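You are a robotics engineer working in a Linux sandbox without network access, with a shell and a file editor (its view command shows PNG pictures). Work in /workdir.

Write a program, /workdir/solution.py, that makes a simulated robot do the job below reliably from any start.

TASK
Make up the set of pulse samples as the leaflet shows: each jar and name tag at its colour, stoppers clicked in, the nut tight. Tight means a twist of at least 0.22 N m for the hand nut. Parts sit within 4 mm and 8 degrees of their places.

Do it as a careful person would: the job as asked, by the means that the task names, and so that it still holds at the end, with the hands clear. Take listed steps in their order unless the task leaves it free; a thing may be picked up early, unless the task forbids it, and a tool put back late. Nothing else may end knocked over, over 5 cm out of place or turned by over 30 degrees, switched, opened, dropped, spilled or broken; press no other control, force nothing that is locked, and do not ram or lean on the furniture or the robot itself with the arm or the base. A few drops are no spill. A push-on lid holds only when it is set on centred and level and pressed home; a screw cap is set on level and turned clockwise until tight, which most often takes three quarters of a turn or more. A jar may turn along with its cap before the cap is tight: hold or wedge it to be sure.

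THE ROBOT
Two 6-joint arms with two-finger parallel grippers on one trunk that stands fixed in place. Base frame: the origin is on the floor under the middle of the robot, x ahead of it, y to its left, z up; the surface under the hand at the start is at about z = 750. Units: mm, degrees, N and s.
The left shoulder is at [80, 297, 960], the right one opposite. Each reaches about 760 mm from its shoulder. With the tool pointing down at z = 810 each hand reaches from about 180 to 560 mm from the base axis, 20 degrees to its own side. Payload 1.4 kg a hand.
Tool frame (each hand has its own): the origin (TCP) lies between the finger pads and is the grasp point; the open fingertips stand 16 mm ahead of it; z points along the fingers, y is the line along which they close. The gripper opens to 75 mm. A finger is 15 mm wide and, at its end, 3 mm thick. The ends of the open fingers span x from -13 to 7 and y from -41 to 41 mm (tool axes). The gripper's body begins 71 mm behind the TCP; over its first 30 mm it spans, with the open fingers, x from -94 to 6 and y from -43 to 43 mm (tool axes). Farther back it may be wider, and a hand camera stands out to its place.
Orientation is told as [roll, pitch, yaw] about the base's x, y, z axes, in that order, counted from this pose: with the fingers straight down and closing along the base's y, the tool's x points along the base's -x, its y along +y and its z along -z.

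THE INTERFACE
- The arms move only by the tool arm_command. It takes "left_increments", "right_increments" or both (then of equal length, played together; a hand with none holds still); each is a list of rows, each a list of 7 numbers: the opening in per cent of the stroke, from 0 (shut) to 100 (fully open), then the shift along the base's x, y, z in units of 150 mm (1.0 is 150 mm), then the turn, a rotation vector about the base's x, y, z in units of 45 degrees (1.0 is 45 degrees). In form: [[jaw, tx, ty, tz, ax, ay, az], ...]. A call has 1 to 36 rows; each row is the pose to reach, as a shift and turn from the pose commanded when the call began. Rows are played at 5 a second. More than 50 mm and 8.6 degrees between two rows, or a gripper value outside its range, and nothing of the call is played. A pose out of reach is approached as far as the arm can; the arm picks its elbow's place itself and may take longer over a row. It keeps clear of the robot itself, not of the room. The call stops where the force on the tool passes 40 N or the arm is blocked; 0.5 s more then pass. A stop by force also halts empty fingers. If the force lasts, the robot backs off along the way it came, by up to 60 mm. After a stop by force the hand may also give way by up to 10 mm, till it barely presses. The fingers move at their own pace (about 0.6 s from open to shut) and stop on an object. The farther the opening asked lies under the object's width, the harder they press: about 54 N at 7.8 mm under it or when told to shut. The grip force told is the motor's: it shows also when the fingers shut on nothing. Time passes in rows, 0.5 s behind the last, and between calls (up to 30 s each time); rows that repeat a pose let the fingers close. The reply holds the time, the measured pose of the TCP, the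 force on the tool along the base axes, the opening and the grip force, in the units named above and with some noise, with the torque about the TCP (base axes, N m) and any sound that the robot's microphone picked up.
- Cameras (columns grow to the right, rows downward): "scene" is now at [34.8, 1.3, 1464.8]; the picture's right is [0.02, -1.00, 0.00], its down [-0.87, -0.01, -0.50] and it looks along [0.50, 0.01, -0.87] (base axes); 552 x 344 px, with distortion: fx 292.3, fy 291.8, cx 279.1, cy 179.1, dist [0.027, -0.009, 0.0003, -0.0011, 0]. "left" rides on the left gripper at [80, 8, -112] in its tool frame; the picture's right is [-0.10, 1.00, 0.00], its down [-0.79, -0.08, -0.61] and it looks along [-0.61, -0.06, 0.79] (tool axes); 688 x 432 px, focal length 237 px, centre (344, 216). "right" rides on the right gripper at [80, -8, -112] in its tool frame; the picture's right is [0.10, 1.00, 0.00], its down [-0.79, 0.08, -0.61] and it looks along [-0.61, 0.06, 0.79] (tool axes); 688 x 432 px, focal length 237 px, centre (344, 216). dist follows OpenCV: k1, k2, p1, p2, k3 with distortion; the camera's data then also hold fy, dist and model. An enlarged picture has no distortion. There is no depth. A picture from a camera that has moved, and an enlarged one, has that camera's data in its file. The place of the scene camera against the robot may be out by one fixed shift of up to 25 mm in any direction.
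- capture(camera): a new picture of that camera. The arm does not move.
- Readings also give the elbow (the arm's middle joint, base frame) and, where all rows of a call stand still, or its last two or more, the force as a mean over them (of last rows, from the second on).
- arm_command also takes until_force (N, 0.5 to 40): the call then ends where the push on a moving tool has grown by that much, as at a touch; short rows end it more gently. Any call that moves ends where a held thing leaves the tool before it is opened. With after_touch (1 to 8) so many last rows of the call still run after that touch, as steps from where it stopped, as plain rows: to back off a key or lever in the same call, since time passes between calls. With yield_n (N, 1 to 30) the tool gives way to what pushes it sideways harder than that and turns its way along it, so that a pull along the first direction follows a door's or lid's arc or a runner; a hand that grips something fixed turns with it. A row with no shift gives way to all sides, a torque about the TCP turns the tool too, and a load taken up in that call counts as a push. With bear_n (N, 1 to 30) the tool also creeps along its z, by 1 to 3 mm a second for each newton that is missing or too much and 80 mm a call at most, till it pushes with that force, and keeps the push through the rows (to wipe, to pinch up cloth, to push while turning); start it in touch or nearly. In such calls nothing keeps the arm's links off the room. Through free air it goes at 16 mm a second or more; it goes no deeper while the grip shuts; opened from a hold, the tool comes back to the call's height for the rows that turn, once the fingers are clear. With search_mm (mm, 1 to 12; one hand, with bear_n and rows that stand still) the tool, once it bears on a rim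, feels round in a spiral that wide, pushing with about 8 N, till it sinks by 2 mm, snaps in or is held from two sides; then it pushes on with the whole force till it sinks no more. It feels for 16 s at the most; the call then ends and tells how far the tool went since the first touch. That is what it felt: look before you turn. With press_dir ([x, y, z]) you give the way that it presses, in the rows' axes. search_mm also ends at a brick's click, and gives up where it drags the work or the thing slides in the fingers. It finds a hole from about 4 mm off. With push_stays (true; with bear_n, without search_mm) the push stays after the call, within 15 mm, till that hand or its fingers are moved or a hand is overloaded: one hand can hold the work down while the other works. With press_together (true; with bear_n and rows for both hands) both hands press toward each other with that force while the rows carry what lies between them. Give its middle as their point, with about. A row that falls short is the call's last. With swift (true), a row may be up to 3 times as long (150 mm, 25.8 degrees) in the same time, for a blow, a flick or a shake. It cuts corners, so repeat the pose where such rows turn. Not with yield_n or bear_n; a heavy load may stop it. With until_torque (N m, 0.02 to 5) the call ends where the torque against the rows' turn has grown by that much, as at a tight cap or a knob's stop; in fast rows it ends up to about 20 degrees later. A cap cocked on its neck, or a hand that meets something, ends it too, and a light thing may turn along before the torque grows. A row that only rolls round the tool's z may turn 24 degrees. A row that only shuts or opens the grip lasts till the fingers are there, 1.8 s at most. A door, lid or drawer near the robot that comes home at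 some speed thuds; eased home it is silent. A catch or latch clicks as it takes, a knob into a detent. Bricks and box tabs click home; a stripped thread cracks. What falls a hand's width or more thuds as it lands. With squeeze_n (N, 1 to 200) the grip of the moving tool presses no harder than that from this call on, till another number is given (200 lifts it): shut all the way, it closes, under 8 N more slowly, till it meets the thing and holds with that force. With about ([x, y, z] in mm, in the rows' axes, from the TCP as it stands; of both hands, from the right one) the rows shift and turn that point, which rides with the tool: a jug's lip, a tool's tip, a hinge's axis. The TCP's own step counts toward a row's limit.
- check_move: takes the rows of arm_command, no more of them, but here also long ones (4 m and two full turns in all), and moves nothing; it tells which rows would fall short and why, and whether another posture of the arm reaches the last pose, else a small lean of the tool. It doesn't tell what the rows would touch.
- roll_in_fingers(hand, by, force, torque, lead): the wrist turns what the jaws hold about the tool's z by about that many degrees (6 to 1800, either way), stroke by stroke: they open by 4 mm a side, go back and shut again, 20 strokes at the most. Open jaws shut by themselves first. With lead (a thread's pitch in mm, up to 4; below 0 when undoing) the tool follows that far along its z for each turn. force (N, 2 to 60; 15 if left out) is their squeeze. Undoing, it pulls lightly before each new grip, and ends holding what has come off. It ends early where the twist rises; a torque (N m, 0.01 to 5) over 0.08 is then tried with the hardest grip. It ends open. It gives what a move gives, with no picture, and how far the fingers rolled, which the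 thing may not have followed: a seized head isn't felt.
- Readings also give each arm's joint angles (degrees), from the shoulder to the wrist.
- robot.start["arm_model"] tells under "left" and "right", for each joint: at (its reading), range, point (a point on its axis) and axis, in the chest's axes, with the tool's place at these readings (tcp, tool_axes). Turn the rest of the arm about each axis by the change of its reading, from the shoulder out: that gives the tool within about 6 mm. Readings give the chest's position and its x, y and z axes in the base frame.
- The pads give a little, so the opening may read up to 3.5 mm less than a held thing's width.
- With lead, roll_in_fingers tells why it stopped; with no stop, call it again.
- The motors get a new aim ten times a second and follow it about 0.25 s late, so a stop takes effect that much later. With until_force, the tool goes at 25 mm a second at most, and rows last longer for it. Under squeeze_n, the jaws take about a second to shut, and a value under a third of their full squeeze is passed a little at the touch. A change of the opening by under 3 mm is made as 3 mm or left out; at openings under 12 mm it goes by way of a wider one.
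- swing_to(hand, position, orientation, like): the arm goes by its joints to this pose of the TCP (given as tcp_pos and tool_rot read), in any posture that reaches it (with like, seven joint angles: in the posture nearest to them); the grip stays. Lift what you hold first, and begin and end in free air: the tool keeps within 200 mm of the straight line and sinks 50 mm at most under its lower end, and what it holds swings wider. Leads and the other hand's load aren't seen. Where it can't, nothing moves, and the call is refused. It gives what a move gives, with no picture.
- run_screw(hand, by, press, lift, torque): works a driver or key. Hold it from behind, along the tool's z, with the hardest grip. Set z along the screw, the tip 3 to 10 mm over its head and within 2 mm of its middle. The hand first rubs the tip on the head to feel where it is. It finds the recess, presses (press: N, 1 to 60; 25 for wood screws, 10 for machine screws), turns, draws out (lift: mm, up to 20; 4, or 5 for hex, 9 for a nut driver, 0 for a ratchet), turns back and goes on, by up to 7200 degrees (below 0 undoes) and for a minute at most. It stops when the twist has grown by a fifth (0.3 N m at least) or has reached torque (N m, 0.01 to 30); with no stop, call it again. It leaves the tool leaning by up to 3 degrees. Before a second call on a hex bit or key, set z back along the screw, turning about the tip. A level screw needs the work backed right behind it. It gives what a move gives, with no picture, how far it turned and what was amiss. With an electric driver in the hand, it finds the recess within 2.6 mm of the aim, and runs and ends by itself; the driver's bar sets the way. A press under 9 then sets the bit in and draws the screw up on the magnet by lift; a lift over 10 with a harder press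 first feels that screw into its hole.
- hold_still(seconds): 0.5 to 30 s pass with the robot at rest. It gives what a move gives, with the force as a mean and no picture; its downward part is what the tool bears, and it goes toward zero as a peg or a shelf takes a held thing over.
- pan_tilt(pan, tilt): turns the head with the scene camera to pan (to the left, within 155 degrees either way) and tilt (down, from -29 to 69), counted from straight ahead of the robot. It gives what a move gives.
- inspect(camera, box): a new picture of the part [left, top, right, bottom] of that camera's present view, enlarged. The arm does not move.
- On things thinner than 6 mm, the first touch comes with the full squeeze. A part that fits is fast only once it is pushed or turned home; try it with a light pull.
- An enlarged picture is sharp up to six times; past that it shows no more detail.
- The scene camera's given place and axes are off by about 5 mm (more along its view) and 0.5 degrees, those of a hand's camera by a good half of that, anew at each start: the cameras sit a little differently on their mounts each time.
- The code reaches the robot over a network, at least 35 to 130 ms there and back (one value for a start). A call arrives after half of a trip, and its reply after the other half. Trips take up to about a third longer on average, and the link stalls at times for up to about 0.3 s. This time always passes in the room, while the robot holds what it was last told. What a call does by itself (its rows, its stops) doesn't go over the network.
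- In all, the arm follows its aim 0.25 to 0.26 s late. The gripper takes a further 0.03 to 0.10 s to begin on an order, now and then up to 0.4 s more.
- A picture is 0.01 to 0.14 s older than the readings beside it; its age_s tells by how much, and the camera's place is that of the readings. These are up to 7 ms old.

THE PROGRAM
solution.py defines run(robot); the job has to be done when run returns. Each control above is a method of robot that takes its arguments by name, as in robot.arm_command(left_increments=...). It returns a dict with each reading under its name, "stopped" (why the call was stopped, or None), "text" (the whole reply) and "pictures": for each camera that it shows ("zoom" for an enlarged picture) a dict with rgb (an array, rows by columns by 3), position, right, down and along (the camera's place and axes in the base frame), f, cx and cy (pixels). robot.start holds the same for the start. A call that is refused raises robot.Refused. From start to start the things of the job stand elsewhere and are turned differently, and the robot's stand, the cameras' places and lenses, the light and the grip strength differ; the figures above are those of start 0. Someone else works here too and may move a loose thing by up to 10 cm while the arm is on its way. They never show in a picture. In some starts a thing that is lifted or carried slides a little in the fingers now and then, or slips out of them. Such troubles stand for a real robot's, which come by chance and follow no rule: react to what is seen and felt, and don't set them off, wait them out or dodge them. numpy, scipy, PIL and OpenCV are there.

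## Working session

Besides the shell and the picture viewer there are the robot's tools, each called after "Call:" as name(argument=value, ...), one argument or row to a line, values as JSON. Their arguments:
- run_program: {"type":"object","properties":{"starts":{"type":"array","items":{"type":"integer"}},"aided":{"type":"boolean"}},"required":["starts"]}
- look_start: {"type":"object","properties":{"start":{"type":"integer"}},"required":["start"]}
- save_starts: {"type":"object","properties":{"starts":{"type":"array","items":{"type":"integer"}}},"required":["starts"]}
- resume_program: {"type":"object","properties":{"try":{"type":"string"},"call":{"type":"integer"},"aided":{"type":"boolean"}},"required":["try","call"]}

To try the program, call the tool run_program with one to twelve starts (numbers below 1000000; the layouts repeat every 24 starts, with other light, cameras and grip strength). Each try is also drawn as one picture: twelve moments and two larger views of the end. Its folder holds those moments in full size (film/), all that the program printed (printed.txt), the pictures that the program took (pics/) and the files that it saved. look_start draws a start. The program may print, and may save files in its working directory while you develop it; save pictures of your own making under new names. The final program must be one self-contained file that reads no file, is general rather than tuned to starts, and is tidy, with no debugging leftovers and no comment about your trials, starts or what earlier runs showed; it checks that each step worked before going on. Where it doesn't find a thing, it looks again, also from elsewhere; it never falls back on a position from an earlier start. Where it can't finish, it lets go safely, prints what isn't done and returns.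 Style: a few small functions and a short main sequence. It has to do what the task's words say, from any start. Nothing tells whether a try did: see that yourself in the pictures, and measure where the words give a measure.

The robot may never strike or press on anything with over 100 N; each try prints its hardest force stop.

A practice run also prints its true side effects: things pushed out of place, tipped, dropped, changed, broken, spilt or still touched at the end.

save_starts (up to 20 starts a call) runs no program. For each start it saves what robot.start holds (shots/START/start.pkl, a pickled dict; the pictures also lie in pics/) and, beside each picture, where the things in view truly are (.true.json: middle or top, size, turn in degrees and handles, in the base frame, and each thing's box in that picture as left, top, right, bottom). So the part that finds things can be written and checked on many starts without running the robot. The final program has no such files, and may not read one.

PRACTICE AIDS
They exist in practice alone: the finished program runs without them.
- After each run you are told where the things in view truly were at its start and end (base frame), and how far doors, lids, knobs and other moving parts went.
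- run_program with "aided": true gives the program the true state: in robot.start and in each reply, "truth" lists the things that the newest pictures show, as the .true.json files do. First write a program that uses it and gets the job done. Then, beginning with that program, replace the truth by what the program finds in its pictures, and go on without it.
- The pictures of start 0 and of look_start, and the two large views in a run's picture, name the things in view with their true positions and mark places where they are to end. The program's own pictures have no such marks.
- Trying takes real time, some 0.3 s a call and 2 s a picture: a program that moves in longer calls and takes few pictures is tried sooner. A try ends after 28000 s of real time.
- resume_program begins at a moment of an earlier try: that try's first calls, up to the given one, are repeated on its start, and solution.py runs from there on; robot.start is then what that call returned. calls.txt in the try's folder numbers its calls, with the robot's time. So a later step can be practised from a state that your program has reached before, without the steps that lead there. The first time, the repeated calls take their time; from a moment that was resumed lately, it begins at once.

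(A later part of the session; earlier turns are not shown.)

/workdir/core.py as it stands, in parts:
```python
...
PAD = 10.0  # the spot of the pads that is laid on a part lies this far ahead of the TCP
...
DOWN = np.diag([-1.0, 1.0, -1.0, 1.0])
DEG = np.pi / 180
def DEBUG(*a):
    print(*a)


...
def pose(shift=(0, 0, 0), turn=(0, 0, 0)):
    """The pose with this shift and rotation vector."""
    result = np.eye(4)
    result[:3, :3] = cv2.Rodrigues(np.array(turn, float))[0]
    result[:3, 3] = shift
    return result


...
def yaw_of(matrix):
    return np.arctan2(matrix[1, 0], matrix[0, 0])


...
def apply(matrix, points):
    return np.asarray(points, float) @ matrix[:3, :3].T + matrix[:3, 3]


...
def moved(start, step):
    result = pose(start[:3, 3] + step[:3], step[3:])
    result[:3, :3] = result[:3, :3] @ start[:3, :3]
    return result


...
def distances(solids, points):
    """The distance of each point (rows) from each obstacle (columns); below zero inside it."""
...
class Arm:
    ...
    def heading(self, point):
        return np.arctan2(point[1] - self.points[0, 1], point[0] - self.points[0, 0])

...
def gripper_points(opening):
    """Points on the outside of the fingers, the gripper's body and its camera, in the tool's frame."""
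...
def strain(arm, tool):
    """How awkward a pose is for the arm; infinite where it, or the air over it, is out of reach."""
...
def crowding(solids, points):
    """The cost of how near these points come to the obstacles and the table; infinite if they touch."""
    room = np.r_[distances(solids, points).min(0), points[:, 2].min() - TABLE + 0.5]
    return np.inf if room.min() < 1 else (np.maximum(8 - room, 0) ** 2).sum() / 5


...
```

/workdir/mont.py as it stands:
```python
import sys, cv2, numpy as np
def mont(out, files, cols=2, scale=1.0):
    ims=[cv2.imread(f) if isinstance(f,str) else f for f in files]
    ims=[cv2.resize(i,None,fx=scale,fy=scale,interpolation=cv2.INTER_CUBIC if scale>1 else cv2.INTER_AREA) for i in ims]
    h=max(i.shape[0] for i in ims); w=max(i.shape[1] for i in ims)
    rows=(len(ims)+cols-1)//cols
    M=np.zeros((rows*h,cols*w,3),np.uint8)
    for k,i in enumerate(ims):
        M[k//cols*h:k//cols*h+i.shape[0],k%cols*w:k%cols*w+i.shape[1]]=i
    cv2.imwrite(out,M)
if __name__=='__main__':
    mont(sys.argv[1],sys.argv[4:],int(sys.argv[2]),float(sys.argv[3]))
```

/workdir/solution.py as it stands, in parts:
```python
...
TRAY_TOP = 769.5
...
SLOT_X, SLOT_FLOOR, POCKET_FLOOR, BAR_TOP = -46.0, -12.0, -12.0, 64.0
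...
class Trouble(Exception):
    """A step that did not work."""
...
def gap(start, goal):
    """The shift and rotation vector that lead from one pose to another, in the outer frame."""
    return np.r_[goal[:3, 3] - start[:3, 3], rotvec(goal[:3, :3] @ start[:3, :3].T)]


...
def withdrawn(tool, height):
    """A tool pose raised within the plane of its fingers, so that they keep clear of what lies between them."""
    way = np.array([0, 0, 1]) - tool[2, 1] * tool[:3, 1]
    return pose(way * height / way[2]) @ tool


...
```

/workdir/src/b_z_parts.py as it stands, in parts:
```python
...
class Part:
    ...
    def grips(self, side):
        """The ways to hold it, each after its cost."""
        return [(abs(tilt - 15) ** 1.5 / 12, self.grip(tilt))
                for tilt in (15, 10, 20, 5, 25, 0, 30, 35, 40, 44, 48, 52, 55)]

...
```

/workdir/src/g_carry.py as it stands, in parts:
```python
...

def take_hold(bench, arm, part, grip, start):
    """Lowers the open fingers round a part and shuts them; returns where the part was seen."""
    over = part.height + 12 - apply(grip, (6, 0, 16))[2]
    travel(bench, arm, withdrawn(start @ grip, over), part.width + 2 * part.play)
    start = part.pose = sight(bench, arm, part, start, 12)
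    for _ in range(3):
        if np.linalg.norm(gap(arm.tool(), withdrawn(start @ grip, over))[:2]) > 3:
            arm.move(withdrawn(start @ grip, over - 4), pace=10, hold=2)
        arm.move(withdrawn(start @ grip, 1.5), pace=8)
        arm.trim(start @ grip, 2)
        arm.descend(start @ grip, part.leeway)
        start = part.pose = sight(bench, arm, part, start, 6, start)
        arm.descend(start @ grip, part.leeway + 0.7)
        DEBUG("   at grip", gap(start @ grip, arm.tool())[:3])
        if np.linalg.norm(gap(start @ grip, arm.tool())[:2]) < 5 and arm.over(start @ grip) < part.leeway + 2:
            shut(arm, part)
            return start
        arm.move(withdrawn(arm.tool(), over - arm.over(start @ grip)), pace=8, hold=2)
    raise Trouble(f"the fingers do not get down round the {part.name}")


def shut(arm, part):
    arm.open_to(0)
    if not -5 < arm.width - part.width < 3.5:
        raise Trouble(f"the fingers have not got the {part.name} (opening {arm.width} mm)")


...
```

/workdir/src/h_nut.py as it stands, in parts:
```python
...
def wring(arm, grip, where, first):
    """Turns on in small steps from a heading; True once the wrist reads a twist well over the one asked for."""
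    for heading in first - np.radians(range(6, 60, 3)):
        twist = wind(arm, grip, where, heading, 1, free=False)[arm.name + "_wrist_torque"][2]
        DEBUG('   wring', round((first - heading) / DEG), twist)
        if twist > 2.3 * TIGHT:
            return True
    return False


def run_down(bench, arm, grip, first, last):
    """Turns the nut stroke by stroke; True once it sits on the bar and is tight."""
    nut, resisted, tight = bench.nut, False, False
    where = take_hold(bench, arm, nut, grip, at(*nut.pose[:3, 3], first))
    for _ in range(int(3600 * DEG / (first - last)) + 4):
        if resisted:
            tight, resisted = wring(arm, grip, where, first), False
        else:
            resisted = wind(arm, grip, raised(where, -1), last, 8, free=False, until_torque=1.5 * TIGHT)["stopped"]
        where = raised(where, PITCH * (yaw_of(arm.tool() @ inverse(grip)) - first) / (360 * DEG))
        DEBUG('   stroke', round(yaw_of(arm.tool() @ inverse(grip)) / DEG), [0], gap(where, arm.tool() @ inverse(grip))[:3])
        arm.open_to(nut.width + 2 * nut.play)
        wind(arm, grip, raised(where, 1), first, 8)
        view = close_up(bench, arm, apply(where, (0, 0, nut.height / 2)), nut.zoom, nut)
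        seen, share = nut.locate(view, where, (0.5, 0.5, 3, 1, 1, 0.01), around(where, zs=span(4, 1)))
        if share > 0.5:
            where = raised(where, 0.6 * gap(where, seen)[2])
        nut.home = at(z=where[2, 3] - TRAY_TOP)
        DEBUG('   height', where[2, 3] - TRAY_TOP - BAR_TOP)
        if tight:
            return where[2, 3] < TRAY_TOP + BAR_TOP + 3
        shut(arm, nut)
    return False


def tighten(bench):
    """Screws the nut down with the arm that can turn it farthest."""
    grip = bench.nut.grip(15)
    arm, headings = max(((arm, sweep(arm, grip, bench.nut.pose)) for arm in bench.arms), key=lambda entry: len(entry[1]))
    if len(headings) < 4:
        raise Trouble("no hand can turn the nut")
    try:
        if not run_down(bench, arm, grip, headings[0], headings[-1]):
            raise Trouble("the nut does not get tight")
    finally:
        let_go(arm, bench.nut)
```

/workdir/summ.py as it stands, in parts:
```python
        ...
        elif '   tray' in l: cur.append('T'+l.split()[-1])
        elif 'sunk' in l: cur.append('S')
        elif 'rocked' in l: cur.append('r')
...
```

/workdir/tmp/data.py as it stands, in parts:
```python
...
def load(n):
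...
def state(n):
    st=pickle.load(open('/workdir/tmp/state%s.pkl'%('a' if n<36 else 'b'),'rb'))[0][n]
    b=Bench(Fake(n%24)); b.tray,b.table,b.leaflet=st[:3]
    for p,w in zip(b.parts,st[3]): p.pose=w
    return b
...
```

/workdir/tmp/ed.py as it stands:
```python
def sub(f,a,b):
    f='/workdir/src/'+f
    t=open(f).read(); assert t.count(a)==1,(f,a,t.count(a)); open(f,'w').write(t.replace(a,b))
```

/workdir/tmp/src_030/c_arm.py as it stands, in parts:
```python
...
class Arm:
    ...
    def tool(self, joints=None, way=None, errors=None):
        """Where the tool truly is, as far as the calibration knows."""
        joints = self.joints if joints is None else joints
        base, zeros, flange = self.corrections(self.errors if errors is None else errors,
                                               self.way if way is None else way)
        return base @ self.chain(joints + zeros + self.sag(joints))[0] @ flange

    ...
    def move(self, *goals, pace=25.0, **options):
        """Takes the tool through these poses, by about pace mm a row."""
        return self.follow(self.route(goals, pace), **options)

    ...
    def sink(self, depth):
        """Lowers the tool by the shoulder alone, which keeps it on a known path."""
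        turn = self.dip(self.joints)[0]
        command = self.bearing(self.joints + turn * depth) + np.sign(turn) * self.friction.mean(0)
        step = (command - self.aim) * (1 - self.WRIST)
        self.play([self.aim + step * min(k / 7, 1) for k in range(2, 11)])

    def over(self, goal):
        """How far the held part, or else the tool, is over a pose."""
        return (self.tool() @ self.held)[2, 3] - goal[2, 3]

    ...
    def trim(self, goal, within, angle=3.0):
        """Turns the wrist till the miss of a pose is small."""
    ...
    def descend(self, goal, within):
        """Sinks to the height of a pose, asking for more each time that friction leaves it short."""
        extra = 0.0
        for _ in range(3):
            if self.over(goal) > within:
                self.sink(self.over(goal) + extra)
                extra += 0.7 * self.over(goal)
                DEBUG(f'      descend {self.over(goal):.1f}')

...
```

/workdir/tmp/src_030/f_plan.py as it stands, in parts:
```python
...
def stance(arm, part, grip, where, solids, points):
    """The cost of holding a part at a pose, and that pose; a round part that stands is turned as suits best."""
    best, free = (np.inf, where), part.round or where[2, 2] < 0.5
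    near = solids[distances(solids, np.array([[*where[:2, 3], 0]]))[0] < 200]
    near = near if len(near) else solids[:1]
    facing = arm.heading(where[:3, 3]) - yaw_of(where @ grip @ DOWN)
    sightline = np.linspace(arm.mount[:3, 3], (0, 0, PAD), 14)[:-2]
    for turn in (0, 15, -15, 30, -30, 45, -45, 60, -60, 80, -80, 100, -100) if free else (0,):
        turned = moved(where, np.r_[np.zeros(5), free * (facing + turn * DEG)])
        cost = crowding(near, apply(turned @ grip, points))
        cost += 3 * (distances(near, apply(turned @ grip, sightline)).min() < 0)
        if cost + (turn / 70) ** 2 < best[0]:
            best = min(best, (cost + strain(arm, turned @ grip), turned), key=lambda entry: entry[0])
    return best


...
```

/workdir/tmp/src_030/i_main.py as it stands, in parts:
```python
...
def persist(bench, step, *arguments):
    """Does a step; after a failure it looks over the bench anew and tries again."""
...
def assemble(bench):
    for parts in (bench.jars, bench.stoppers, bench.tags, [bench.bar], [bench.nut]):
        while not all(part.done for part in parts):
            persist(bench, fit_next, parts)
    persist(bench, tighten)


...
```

View /workdir/tmp/v.png

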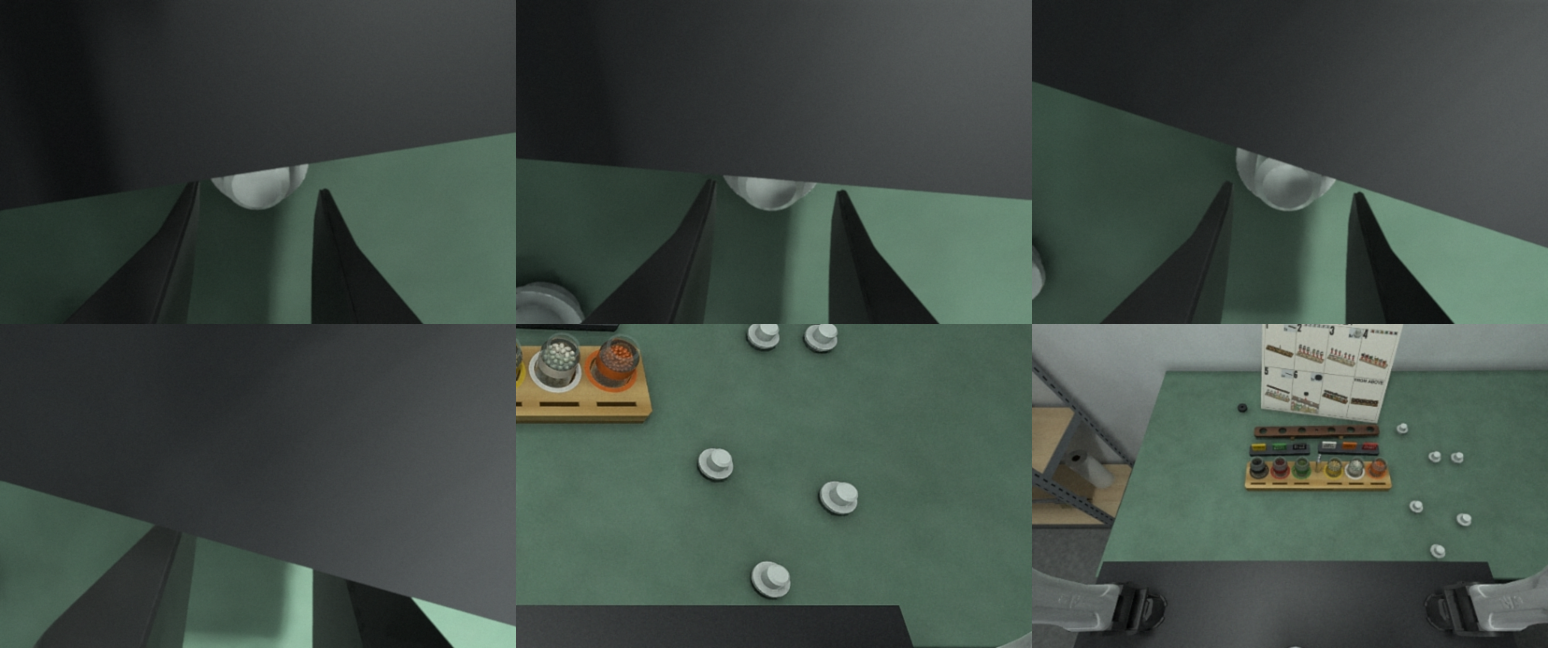

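```bash
cd /workdir; cat tmp/plantest.py; ls shots | tr '\n' ' '; python3 - <<'E'
import pickle,json,glob
s=pickle.load(open('shots/12/start.pkl','rb'))
print(s['arm_model']['right']['range'])
for k in range(24):
    fs=glob.glob(f'shots/{k}/pics/*scene.true.json')
    if not fs: continue
    t=json.load(open(fs[0]))
    if k==0: print(type(t), (t if isinstance(t,list) else list(t.items()))[:1])
E
sed -n 1,400p src/b_vision.py | grep -n "def \|class "
```

```text
from data import *
import time
for n in map(int,sys.argv[1:]):
    b=state(n); t0=time.time(); out=[]
    L,R=b.arms
    far=lambda a,w: np.hypot(*(w[:2,3]-a.points[0,:2]))
    ps=sorted([p.pose for p in b.stoppers],key=lambda w:far(R,w))
    for p,w in zip(b.stoppers[::-1],ps): p.pose=w
    for p in sorted(b.jars,key=lambda p:far(L,p.pose))+b.stoppers[::-1]+b.tags+[b.bar,b.nut]:
        s=p.name[0] if not isinstance(p,Stopper) else 's'
        for k in range(3):
            try: arm,grip,st,goal=plan(b,p)
            except TypeError: s+='!FAIL'; p.pose=b.tray@p.home; break
            pts=gripper_points(p.width+2*p.play); sol=b.solids(p)
            cl=[]
            for w in (st,goal):
                d=distances(sol,apply(w@grip,pts)).min(0); d=np.sort(d)
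                cl.append(d[int(w is goal and p is b.nut)])
            tilt=np.degrees(np.arccos(-grip[2,2]))
            s+=f' {arm.name[0].upper()}{tilt:.0f}'+(f'({cl[0]:.0f},{cl[1]:.0f})' if min(cl)<4 else '')
            if p is b.bar: s+=f' lean{np.degrees(np.arcsin(abs(grip[2,1]))):.0f} y{(grip@at(z=PAD))[1,3]:.0f} tab{apply(st@grip,pts)[:,2].min()-TABLE:.1f}'
            p.pose=goal
            if np.linalg.norm(gap(goal,b.tray@p.home)[:3])<1: break
        out.append(s)
    print(n,'|'.join(out),f'{time.time()-t0:.0f}s',flush=True)
0 1 10 11 12 13 14 15 16 17 18 19 2 20 21 22 23 3 4 5 6 7 8 9 [[-148.0, 173.0], [-88.0, 118.0], [0.0, 0.0], [2.0, 175.0], [-88.0, 88.0], [2.0, 178.0], [-118.0, 118.0]]
<class 'dict'> [('time_s', 0.0)]
3:def shade(name):
7:def tint(colours):
11:def log_colour(picture):
15:def balance_of(picture):
22:def camera_pose(picture):
26:def project(lens, points):
37:def enlarge(robot, camera, middle, zoom):
47:def finger_back(z):
52:def finger_thickness(z):
56:class View:
59:    def __init__(self, picture, camera, balance=0.0, tool=None, opening=0.0):
64:    def face(self, colour):
81:    def pixels(self, points):
84:    def scale(self, point):
88:    def sample(self, pixels, image=None):
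93:    def mind(self, solids, point):
98:    def shows(self, points):
119:def arc(centre, radius, count, first=0.0, last=360.0, outward=1):
126:def line(first, last, outward, count):
132:def between(edges, inside, outside):
138:def flanks(radius, low, high, eye):
146:def turned_outline(profile, eye, creases):
163:def block_outline(low, high, eye, corner, creases):
177:def tray_outline():
192:def finger_outline():
206:def drawn(view, outline, where):
216:def likeness(change, wanted):
223:def contrast(change):
227:def stepping_out(change, inner, outer):
232:def find_edges(view, pixels, normals, wanted, reach, face=None):
257:def fit(view, outline, guess, spread, reaches=(8, 5, 3, 2), face=None, start=None):
286:def scores(view, outline, poses, face=None):
306:def best_of(view, outline, poses, face=None):
312:def around(guess, xs=(0,), ys=(0,), zs=(0,), turns=((0, 0, 0),)):
320:def span(half, step):
324:def swivel(view, outline, guess, reach):
333:def shuffle(view, outline, guess):
```

```bash
cd /workdir/tmp; cat data.py | head -60; sed -n 44,118p ../src/b_vision.py
```

```text
import sys,glob,pickle,cv2,numpy as np
sys.path.insert(0,'/workdir')
from core import *
from mont import mont
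np.set_printoptions(precision=2,suppress=True,linewidth=200)
def load(n):
    f=glob.glob(f'/workdir/runs/01[01]_start{n}/survey.pkl')[0]
    tray,views,truth=pickle.load(open(f,'rb'))
    things={}
    for t in truth:
        if not t: continue
        for th in (t['things'] if isinstance(t,dict) else t):
            things[(th['name'],tuple(th['centre']))]=th
    return tray,[View(l,c,balance_of(views[0][0])) for l,c in views],list(things.values())
class Fake:
    def __init__(s,n=0): s.start=pickle.load(open(f'/workdir/shots/{n}/start.pkl','rb'))
def overlay(view,part,where,held=False,size=260,mm=50,text=''):
    im=view.lens['rgb'][...,::-1].copy()
    c=view.pixels(apply(where,(0,0,part.height/2))); s=view.scale(where[:3,3]); k=size/(2*mm*s)
    M=np.array([[k,0,size/2-k*c[0]],[0,k,size/2-k*c[1]]]); out=cv2.warpAffine(im,M,(size,size),flags=cv2.INTER_CUBIC)
    px,n,seen=drawn(view,part.outline(apply(inverse(where),view.eye),held),where)
    for p,ok in zip(px*k+M[:,2],seen): cv2.circle(out,tuple(int(round(x*8)) for x in p),6,(255,0,255) if ok else (255,255,0),-1,cv2.LINE_AA,3)
    cv2.putText(out,text,(2,12),0,0.42,(255,255,255),1,cv2.LINE_AA)
    return out
def bench_of(n):
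    tray,views,th=load(n); b=Bench(Fake(n%24)); b.tray=tray; b.read(views[0],views[1:]); return b,views,th
import core
_tt=core.table_top
def _t2(v):
    g=table_grid(0,4.0); return _tt(v)&~((g[...,0]<270)&(g[...,1]<-580))
core.table_top=_t2
def state(n):
    st=pickle.load(open('/workdir/tmp/state%s.pkl'%('a' if n<36 else 'b'),'rb'))[0][n]
    b=Bench(Fake(n%24)); b.tray,b.table,b.leaflet=st[:3]
    for p,w in zip(b.parts,st[3]): p.pose=w
    return b
def replay(run,n,name='left'):
    """(call, commanded joints, measured joints, wrench, reply) for each arm_command of an arm"""
    LOG,FITS=pickle.load(open(f'/workdir/runs/{run}/log.pkl','rb'))
    a=Arm(Fake(n%24),name); a.robot=None
    import json
    cmd=a.chain(a.aim)[0]; out=[]
    for k,f,kw,rep in LOG:
        if f=='swing_to' and kw['hand']==name: cmd=from_angles(kw['position'],kw['orientation']); a.note(rep)
        if f=='arm_command' and name+'_increments' in kw:
            cmd=moved(cmd,np.array(kw[name+'_increments'][-1][1:])*np.repeat([150,45*DEG],3)); a.note(rep)
            qc=a.unchain(cmd,a.joints)[0]
            out.append((k,qc,a.joints.copy(),np.r_[rep[name+'_force'],rep[name+'_wrist_torque']],a.chain(a.joints)[1],rep,kw))
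            if rep['stopped']: cmd=a.chain(a.joints)[0]
    return out,FITS
def view_of(f):
    lens=dict(f['lens'],rgb=cv2.imdecode(f['png'],1)); return View(lens,f['camera'],f['balance'],f['tool'],f['opening'])
    return robot.inspect(camera=camera, box=box)["pictures"]["zoom"]


def finger_back(z):
    """How far the wedge of a finger reaches along the tool's x."""
    return np.interp(z, [-48, -35, -14, 16], [-94, -68, -38, -7])


def finger_thickness(z):
    return np.interp(z, [-48, -12, 16], [22, 7, 2.5])


class View:
    """A picture in log colour with its camera's pose; for a hand camera also the tool's pose and opening."""

    def __init__(self, picture, camera, balance=0.0, tool=None, opening=0.0):
        self.lens, self.camera, self.tool, self.opening = picture, camera, tool, opening
        self.image = (log_colour(picture) + balance).astype(np.float32)
        self.eye, self.inward, self.faces, self.screens = camera[:3, 3], inverse(camera), {}, []

    def face(self, colour):
        """A map of how far each pixel has this colour, in light or in shade."""
        if colour not in self.faces:
            seen, wanted = tint(self.image), tint(shade(colour)).astype(np.float32)
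            light = self.image.mean(-1) - shade("mat").mean()
            if colour == "black":
                member = np.exp(-((seen - wanted) ** 2).sum(-1) / 0.03) * np.clip((-0.2 - light) / 0.25, 0, 1)
            elif colour == "white":
                member = np.interp(np.linalg.norm(seen - wanted, axis=-1), [0.05, 0.12], [1, 0])
                member = np.maximum(member * np.clip((0.4 + light) / 0.25, 0, 1), member ** 0.3 * (light > 0.4))
            else:
                along = seen @ wanted / (wanted @ wanted)
                across = ((seen - along[..., None] * wanted) ** 2).sum(-1) / (wanted @ wanted + 0.1)
                member = np.exp(-across / 0.06) * np.interp(along, [0.5, 0.7, 1.8, 2.2], [0, 1, 1, 0])
            self.faces[colour] = member.astype(np.float32)
        return self.faces[colour]

    def pixels(self, points):
        return project(self.lens, apply(self.inward, points))

    def scale(self, point):
        """Pixels to the millimetre at a point."""
        return self.lens["f"] / max(apply(self.inward, point)[2], 30.0)

    def sample(self, pixels, image=None):
        image = self.image if image is None else image
        grid = pixels.astype(np.float32)
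        return cv2.remap(image, grid[..., 0], grid[..., 1], cv2.INTER_LINEAR, borderMode=cv2.BORDER_REPLICATE)

    def mind(self, solids, point):
        """Notes the round obstacles that may hide what lies about a point."""
        near = distances(solids, np.linspace(self.eye, point, 12)).min(0) < 35
        self.screens = solids[near & (solids[:, 4] == 0)]

    def shows(self, points):
        """Which points are inside the picture and behind neither an obstacle nor the gripper."""
        pixels = self.pixels(points)
        seen = (pixels > 3).all(-1) & (pixels < np.array(self.image.shape[1::-1]) - 4).all(-1)
        seen &= apply(self.inward, points)[..., 2] > 20
        if len(self.screens):
            spots = np.linspace(self.eye, points, 32)[2:-1].reshape(-1, 3)
            seen &= distances(self.screens, spots).reshape(29, len(points), -1).min((0, 2)) > 1.5
        if self.tool is not None:
            eye, ends = apply(inverse(self.tool), self.eye), apply(inverse(self.tool), points)
            for level in (-90, -75, -62, -50, -40, -30, -22, -15, -8, -2, 4, 9, 13, 17):
                share = (level - eye[2]) / np.maximum(ends[..., 2] - eye[2], 1e-3)
                x, y, _ = np.moveaxis(eye + share[..., None] * (ends - eye), -1, 0)
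                side = np.abs(y) - self.opening / 2
                solid = (side > 1.5) & (side < finger_thickness(level) + 3) if level > -60 else side < 25
                seen &= ~(solid & (share < 1) & (x < 8) & (x > finger_back(level) - 2))
        return seen


# ---------------------------------------------------------------- outlines and their fit
```

```bash
cd /workdir/tmp; cat > hid.py <<'E'
from data import *
import core
for n in range(24,48):
    b=state(n)
    for p in b.parts:
        if p.pose is not None and p.pose[0,3]<275 and p.round:
            out=[]
            solids,points=b.solids(p),gripper_points(p.width+2*p.play)
            for arm in b.arms:
                if p.pose[1,3]*arm.side<-50: continue
                for tilt in (15,10,5,0,-5,-10,-15,-20,-25,-30):
                    grip=p.grip(tilt); where=p.pose
                    facing = arm.heading(where[:3, 3]) - yaw_of(where @ grip @ DOWN)
                    sightline = np.linspace(arm.mount[:3, 3], (0, 0, PAD), 14)[:-2]
                    best=None
                    for turn in (0, 15, -15, 30, -30, 45, -45, 60, -60, 80, -80, 100, -100):
                        turned = moved(where, np.r_[np.zeros(5), (facing + turn * DEG)])
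                        c=crowding(solids,apply(turned@grip,points))+strain(arm,turned@grip)
                        d=max(0,-distances(solids,apply(turned@grip,sightline)).min())
                        if np.isfinite(c) and (best is None or c+d<best[0]+best[1]): best=(c,d,turn)
                    if best: out.append(f'{arm.name[0]}{tilt}:{best[0]:.0f}+{best[1]:.0f}@{best[2]}')
            print(n,p.name[:12],p.pose[:2,3].round(),' '.join(out))
E
python3 hid.py
```

```text
29 red jar [217. 192.] l10:1+0@30 l5:0+0@30 l0:0+0@15 l-5:0+0@15 l-10:0+0@0 l-15:0+0@0 l-20:0+0@0 l-25:0+0@0 l-30:0+0@0
32 white jar [258. 391.] l15:1+0@45 l10:0+0@45 l5:0+0@0 l0:0+0@0 l-5:0+0@0 l-10:0+0@0 l-15:0+0@0 l-20:0+0@0 l-25:0+0@0 l-30:0+0@0
35 stopper of t [ 265. -208.] r15:1+0@45 r10:0+0@45 r5:0+0@45 r0:0+0@0 r-5:0+0@0 r-10:0+0@0 r-15:0+0@0 r-20:0+0@0 r-25:0+0@0 r-30:0+0@30
36 stopper of t [ 217. -391.] r5:8+0@30 r0:0+0@15 r-5:0+0@0 r-10:0+0@0 r-15:0+0@0 r-20:0+0@0 r-25:0+0@15 r-30:0+0@-15
39 white jar [263. 545.] l15:0+0@0 l10:0+0@0 l5:0+0@0 l0:0+0@0 l-5:0+0@0 l-10:0+0@0 l-15:0+0@0 l-20:0+0@0 l-25:0+0@15 l-30:0+0@45
40 red jar [273. 180.] l15:0+0@-30 l10:0+0@-30 l5:0+0@0 l0:0+0@0 l-5:0+0@0 l-10:0+0@0 l-15:0+0@0 l-20:0+0@0 l-25:0+0@0 l-30:0+0@0
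40 white jar [262. 306.] l15:2+0@-80 l10:1+0@60 l5:0+0@0 l0:0+0@0 l-5:0+0@0 l-10:0+0@0 l-15:0+0@0 l-20:0+0@0 l-25:0+0@0 l-30:0+0@0
40 stopper of t [ 274. -216.] r15:1+0@45 r10:0+0@30 r5:0+0@30 r0:0+0@0 r-5:0+0@0 r-10:0+0@0 r-15:0+0@0 r-20:0+0@0 r-25:0+0@0 r-30:0+0@0
42 red jar [234. 139.] l10:1+0@15 l5:0+0@0 l0:0+0@0 l-5:0+0@0 l-10:0+0@0 l-15:0+0@0 l-20:0+0@0 l-25:0+0@0 l-30:0+0@0
42 stopper of t [ 270. -311.] r15:2+0@-60 r10:1+0@60 r5:1+0@60 r0:0+0@0 r-5:0+0@0 r-10:0+0@0 r-15:0+0@0 r-20:0+0@0 r-25:0+0@0 r-30:0+0@0
44 red jar [246. 210.] l15:1+0@-60 l10:1+0@-45 l5:0+0@0 l0:0+0@0 l-5:0+0@0 l-10:0+0@0 l-15:0+0@0 l-20:0+0@0 l-25:0+0@0 l-30:0+0@0
```

```bash
cd /workdir/tmp; sed -i 's/d=max(0,-distances(solids,apply(turned@grip,sightline)).min())/d=3*(distances(solids,apply(turned@grip,sightline)).min(1)<2).sum()/' hid.py; python3 hid.py
```

```text
29 red jar [217. 192.] l10:1+21@30 l5:3+15@15 l0:0+12@15 l-5:2+3@0 l-10:0+0@0 l-15:0+0@0 l-20:0+0@0 l-25:0+0@0 l-30:0+0@0
32 white jar [258. 391.] l15:1+0@45 l10:0+0@45 l5:0+0@0 l0:0+0@0 l-5:0+0@0 l-10:0+0@0 l-15:0+0@0 l-20:0+0@0 l-25:0+0@0 l-30:0+0@0
35 stopper of t [ 265. -208.] r15:1+0@45 r10:0+0@45 r5:0+0@45 r0:0+0@0 r-5:0+0@0 r-10:0+0@0 r-15:0+0@0 r-20:0+0@0 r-25:0+0@0 r-30:0+0@30
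36 stopper of t [ 217. -391.] r5:9+18@45 r0:1+15@60 r-5:1+9@60 r-10:3+0@80 r-15:0+0@0 r-20:0+0@0 r-25:0+0@15 r-30:0+0@-15
39 white jar [263. 545.] l15:0+0@0 l10:0+0@0 l5:0+0@0 l0:0+0@0 l-5:0+0@0 l-10:0+0@0 l-15:0+0@0 l-20:0+0@0 l-25:0+0@15 l-30:0+0@45
40 red jar [273. 180.] l15:0+0@-30 l10:0+0@-30 l5:0+0@0 l0:0+0@0 l-5:0+0@0 l-10:0+0@0 l-15:0+0@0 l-20:0+0@0 l-25:0+0@0 l-30:0+0@0
40 white jar [262. 306.] l15:2+0@-80 l10:1+0@60 l5:0+0@0 l0:0+0@0 l-5:0+0@0 l-10:0+0@0 l-15:0+0@0 l-20:0+0@0 l-25:0+0@0 l-30:0+0@0
40 stopper of t [ 274. -216.] r15:1+0@45 r10:0+0@30 r5:0+0@30 r0:0+0@0 r-5:0+0@0 r-10:0+0@0 r-15:0+0@0 r-20:0+0@0 r-25:0+0@0 r-30:0+0@0
42 red jar [234. 139.] l10:3+6@0 l5:0+0@0 l0:0+0@0 l-5:0+0@0 l-10:0+0@0 l-15:0+0@0 l-20:0+0@0 l-25:0+0@0 l-30:0+0@0
42 stopper of t [ 270. -311.] r15:2+0@-60 r10:1+0@60 r5:1+0@60 r0:0+0@0 r-5:0+0@0 r-10:0+0@0 r-15:0+0@0 r-20:0+0@0 r-25:0+0@0 r-30:0+0@0
44 red jar [246. 210.] l15:1+0@-60 l10:1+0@-45 l5:0+0@0 l0:0+0@0 l-5:0+0@0 l-10:0+0@0 l-15:0+0@0 l-20:0+0@0 l-25:0+0@0 l-30:0+0@0
```

```bash
cd /workdir/tmp; (python3 plantest.py $(seq 24 35) > pt_a0.txt &  python3 plantest.py $(seq 36 47) > pt_b0.txt; wait); cat ed.py
python3 - <<'E'
from ed import sub
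sub('f_plan.py',"cost += 3 * (distances(near, apply(turned @ grip, sightline)).min() < 0)","cost += 4 * (distances(near, apply(turned @ grip, sightline)).min(1) <= 0).sum()")
sub('b_z_parts.py',"for tilt in (15, 10, 20, 5, 25, 0, 30, 35, 40, 44, 48, 52, 55)]","for tilt in (15, 10, 20, 5, 25, 0, 30, 35, 40, -15, 44, 48, 52, 55)]")
E
../build.sh; (python3 plantest.py $(seq 24 35) > pt_a1.txt &  python3 plantest.py $(seq 36 47) > pt_b1.txt; wait); cat pt_a0.txt pt_b0.txt > p0.txt; cat pt_a1.txt pt_b1.txt > p1.txt; python3 - <<'E'
for a,b in zip(open('p0.txt'),open('p1.txt')):
    A=a.rsplit(' ',1)[0].split('|');B=b.rsplit(' ',1)[0].split('|')
    print(a.split()[0],[(i,x,y) for i,(x,y) in enumerate(zip(A,B)) if x!=y])
E
head -3 p1.txt
```

```text
def sub(f,a,b):
    f='/workdir/src/'+f
    t=open(f).read(); assert t.count(a)==1,(f,a,t.count(a)); open(f,'w').write(t.replace(a,b))
24 []
25 []
26 []
27 []
28 []
29 [(0, '29 r L10', '29 r L0')]
30 []
31 []
32 []
33 []
34 []
35 []
36 [(6, 's R0', 's R15 R15')]
37 []
38 []
39 [(14, 'g L20(6,3)', 'g L10 L20(7,3)')]
40 []
41 []
42 [(1, 'r L10', 'r L5')]
43 []
44 []
45 []
46 []
47 []
24 r L15|o L30|w L20|g L15|b L15|y L35 L15|s R15|s R15|s R15|s R25|s R15 L15|s R30 L15|b L15|r R15 L15|g L20(6,3)|y L20(6,3)|w R20|o R15|k L24 lean14 y133 tab2.7|h L44 L15 26s
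25 r L15|w L15|o L25|b L15|g L15|y L30 L15|s R15|s R15|s R15|s R30|s R20 L15|s R35 L15|b L15|r R20 L15|g L20(6,3)|y L20(6,3)|w L25|o R25|k L24 lean14 y133 tab2.7|h L35 L15 24s
26 w L20|r L15|g L15|y L15|b L15|o L30|s R15|s R15|s R15|s R20|s R15 L15|s R15 L15|b L15|r R15 L15|g L20(6,3)|y L20(6,3)|w R20|o R15|k L17 lean14 y149 tab3.4|h L15 14s
```

```bash
cd /workdir/tmp; python3 - <<'E'
from ed import sub
sub('f_plan.py',"cost += 4 * (distances(near, apply(turned @ grip, sightline)).min(1) <= 0).sum()","cost += (distances(near, apply(turned @ grip, sightline)).min(1) <= 0).sum() ** 2")
E
../build.sh; (python3 plantest.py $(seq 24 35) > pt_a1.txt &  python3 plantest.py $(seq 36 47) > pt_b1.txt; wait); cat pt_a1.txt pt_b1.txt > p1.txt; python3 - <<'E'
for a,b in zip(open('p0.txt'),open('p1.txt')):
    A=a.rsplit(' ',1)[0].split('|');B=b.rsplit(' ',1)[0].split('|')
    d=[(i,x,y) for i,(x,y) in enumerate(zip(A,B)) if x!=y]
    if d: print(a.split()[0],d)
E
cut -d'|' -f13-20 p1.txt
```

```text
25 [(5, 'y L30 L15', 'y L30')]
29 [(0, '29 r L10', '29 r L0')]
36 [(6, 's R0', 's R15 R15'), (18, 'k R17 lean14 y-149 tab3.7', 'k R33 lean14 y-25 tab2.5')]
39 [(12, 'b L10', 'b L15'), (14, 'g L20(6,3)', 'g L25')]
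42 [(1, 'r L10', 'r L5'), (12, 'b L10', 'b L15')]
b L15|r R15 L15|g L20(6,3)|y L20(6,3)|w R20|o R15|k L24 lean14 y133 tab2.7|h L44 L15 25s
b L15|r R20 L15|g L20(6,3)|y L20(6,3)|w L25|o R25|k L24 lean14 y133 tab2.7|h L35 L15 22s
b L15|r R15 L15|g L20(6,3)|y L20(6,3)|w R20|o R15|k L17 lean14 y149 tab3.4|h L15 14s
b L25|r R15 L20|g L20(6,3)|y L20(6,3)|w R20|o R15|k R36 lean20 y-149 tab0.9|h L15 20s
b L15|r R15 L15|g L20(6,3)|y L20(6,3)|w L20|o R25|k L24 lean14 y0 tab2.9|h L40 L15 22s
b L20|r R20|g L20(6,3)|y L20(6,3)|w R20|o R15|k L24 lean14 y149 tab2.7|h L15 18s
b L20|r R30|g L20(6,3)|y L20(6,3)|w R20|o R15|k R33 lean14 y-133 tab2.2|h L40 R15 29s
b R30|r R15|g L20(6,3)|y L25|w R15|o R15|k R24 lean14 y-133 tab2.5|h L20 22s
b L15|r R15 L15|g L20(6,3)|y L20(6,3)|w R25|o R15|k R17 lean14 y-149 tab3.4|h L25 L15 23s
b L20|r R20|g L20(6,3)|y L20(6,3)|w R20|o R15|k L33 lean14 y149 tab2.0|h L15 17s
b L15|r R15 L15|g L20(6,3)|y L20(6,3)|w R25|o R20|k L20 lean17 y149 tab2.0|h L15 22s
b L15|r R20 L15|g L20(6,3)|y L20(6,3)|w L20|o R30|k L33 lean14 y149 tab2.2|h L25 L15 20s
b R25|r R15|g L25|y L30|w R15|o R15|k R33 lean14 y-25 tab2.5|h L52 R15 24s
b L25|r R15|g L20(6,3)|y L25|w R15|o R15|k R15 lean11 y0 tab4.8|h L30 R15 22s
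b L25|r R25|g L20(6,3)|y L20(6,3)|w R20|o R15|k L24 lean14 y133 tab2.6|h L25 R15 22s
b L15|r R25 L15|g L25|y L20(6,3)|w L20|o L25|k L24 lean14 y0 tab2.9|h L15 14s
b L20|r R30|g L20(6,3)|y L20(6,3)|w R20|o R15|k L17 lean14 y149 tab3.5|h L15 17s
b L25|r R20|g L20(6,3)|y L20(6,3)|w R15|o R15|k R34 lean17 y-149 tab1.0|h L25 R15 23s
b L15|r R20|g L20(6,3)|y L20(6,3)|w R15|o R15|k L17 lean14 y149 tab3.5|h L15 16s
b L20|r R15 L20|g L20(6,3)|y L20(6,3)|w R20|o R15|k L24 lean14 y149 tab2.7|h L35 L15 23s
b L20|r R20|g L20(6,3)|y L20(6,3)|w R15|o R15|k R33 lean14 y-133 tab2.3|h L20 20s
b R20|r R15|g L20(6,3)|y L20(6,3)|w R15|o R15|k R32 lean11 y0 tab3.3|h L15 19s
b L15|r R15 L15|g L20(6,3)|y L20(6,3)|w R20|o R15|k L24 lean14 y133 tab2.6|h L35 L15 19s
b L20|r R30|g L20(6,3)|y L20(6,3)|w R15|o R15|k L17 lean14 y149 tab3.4|h L35 L15 18s
```

```bash
cd /workdir/tmp; python3 - <<'E'
from ed import sub
sub('c_arm.py',"            if self.over(goal) > within:\n                self.sink(self.over(goal) + extra)","            if self.over(goal) > within and extra < 5:\n                self.sink(self.over(goal) + extra)")
sub('g_carry.py','''def take_hold(bench''','''def close_in(arm, goal, over):
    """Lines the tool up at a height over a pose and takes it down there."""
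    above = withdrawn(goal, over)
    for _ in range(3):
        if np.linalg.norm(gap(arm.tool(), above)[:2]) > 3:
            arm.move(above, pace=10, hold=2)
            DEBUG("   above", gap(above, arm.tool())[:3])
    arm.move(withdrawn(goal, 1.5), pace=8)
    arm.trim(goal, 2)


def take_hold(bench''')
sub('g_carry.py','''        if np.linalg.norm(gap(arm.tool(), withdrawn(start @ grip, over))[:2]) > 3:
            arm.move(withdrawn(start @ grip, over - 4), pace=10, hold=2)
        arm.move(withdrawn(start @ grip, 1.5), pace=8)
        arm.trim(start @ grip, 2)
''','''        close_in(arm, start @ grip, over - 4)
''')
sub('h_nut.py','''from a heading; True once the wrist reads a twist well over the one asked for."""''','''from a heading; returns the wrist's twist once that is well over the one asked for."""''')
sub('h_nut.py','''            return True
    return False


def run_down''','''            return twist
    return None


def run_down''')
sub('h_nut.py','''True once it sits on the bar and is tight."""
    nut, resisted, tight = bench.nut, False, False''','''returns the twist at which it is tight on the bar."""
    nut, resisted, twist = bench.nut, False, None''')
sub('h_nut.py','''            tight, resisted = wring''','''            twist, resisted = wring''')
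sub('h_nut.py','''        if tight:
            return where[2, 3] < TRAY_TOP + BAR_TOP + 3
        shut(arm, nut)
    return False
''','''        if twist and where[2, 3] > TRAY_TOP + BAR_TOP + 3:
            raise Trouble("the nut jams over the bar")
        if twist:
            return twist
        shut(arm, nut)
    raise Trouble("the nut does not get tight")
''')
sub('h_nut.py','''        if not run_down(bench, arm, grip, headings[0], headings[-1]):
            raise Trouble("the nut does not get tight")
''','''        return run_down(bench, arm, grip, headings[0], headings[-1])
''')
sub('i_main.py','''    persist(bench, tighten)
''','''    print(f"The set is made up; the wrist read {persist(bench, tighten):.2f} N m against the nut.")
''')
E
cd ..; sed -i "s/        elif 'sunk' in l: cur.append('S')/        elif 'sunk' in l: cur.append('S')\n        elif '   above' in l: cur.append('a%.0f'%sum(float(x)**2 for x in l.split('[')[1].strip(']').split()[:2])**.5)/" summ.py; ./build.sh; cp tmp/sol_full.py solution.py; python3 -c "import dev"
```

```text
(no output)
```

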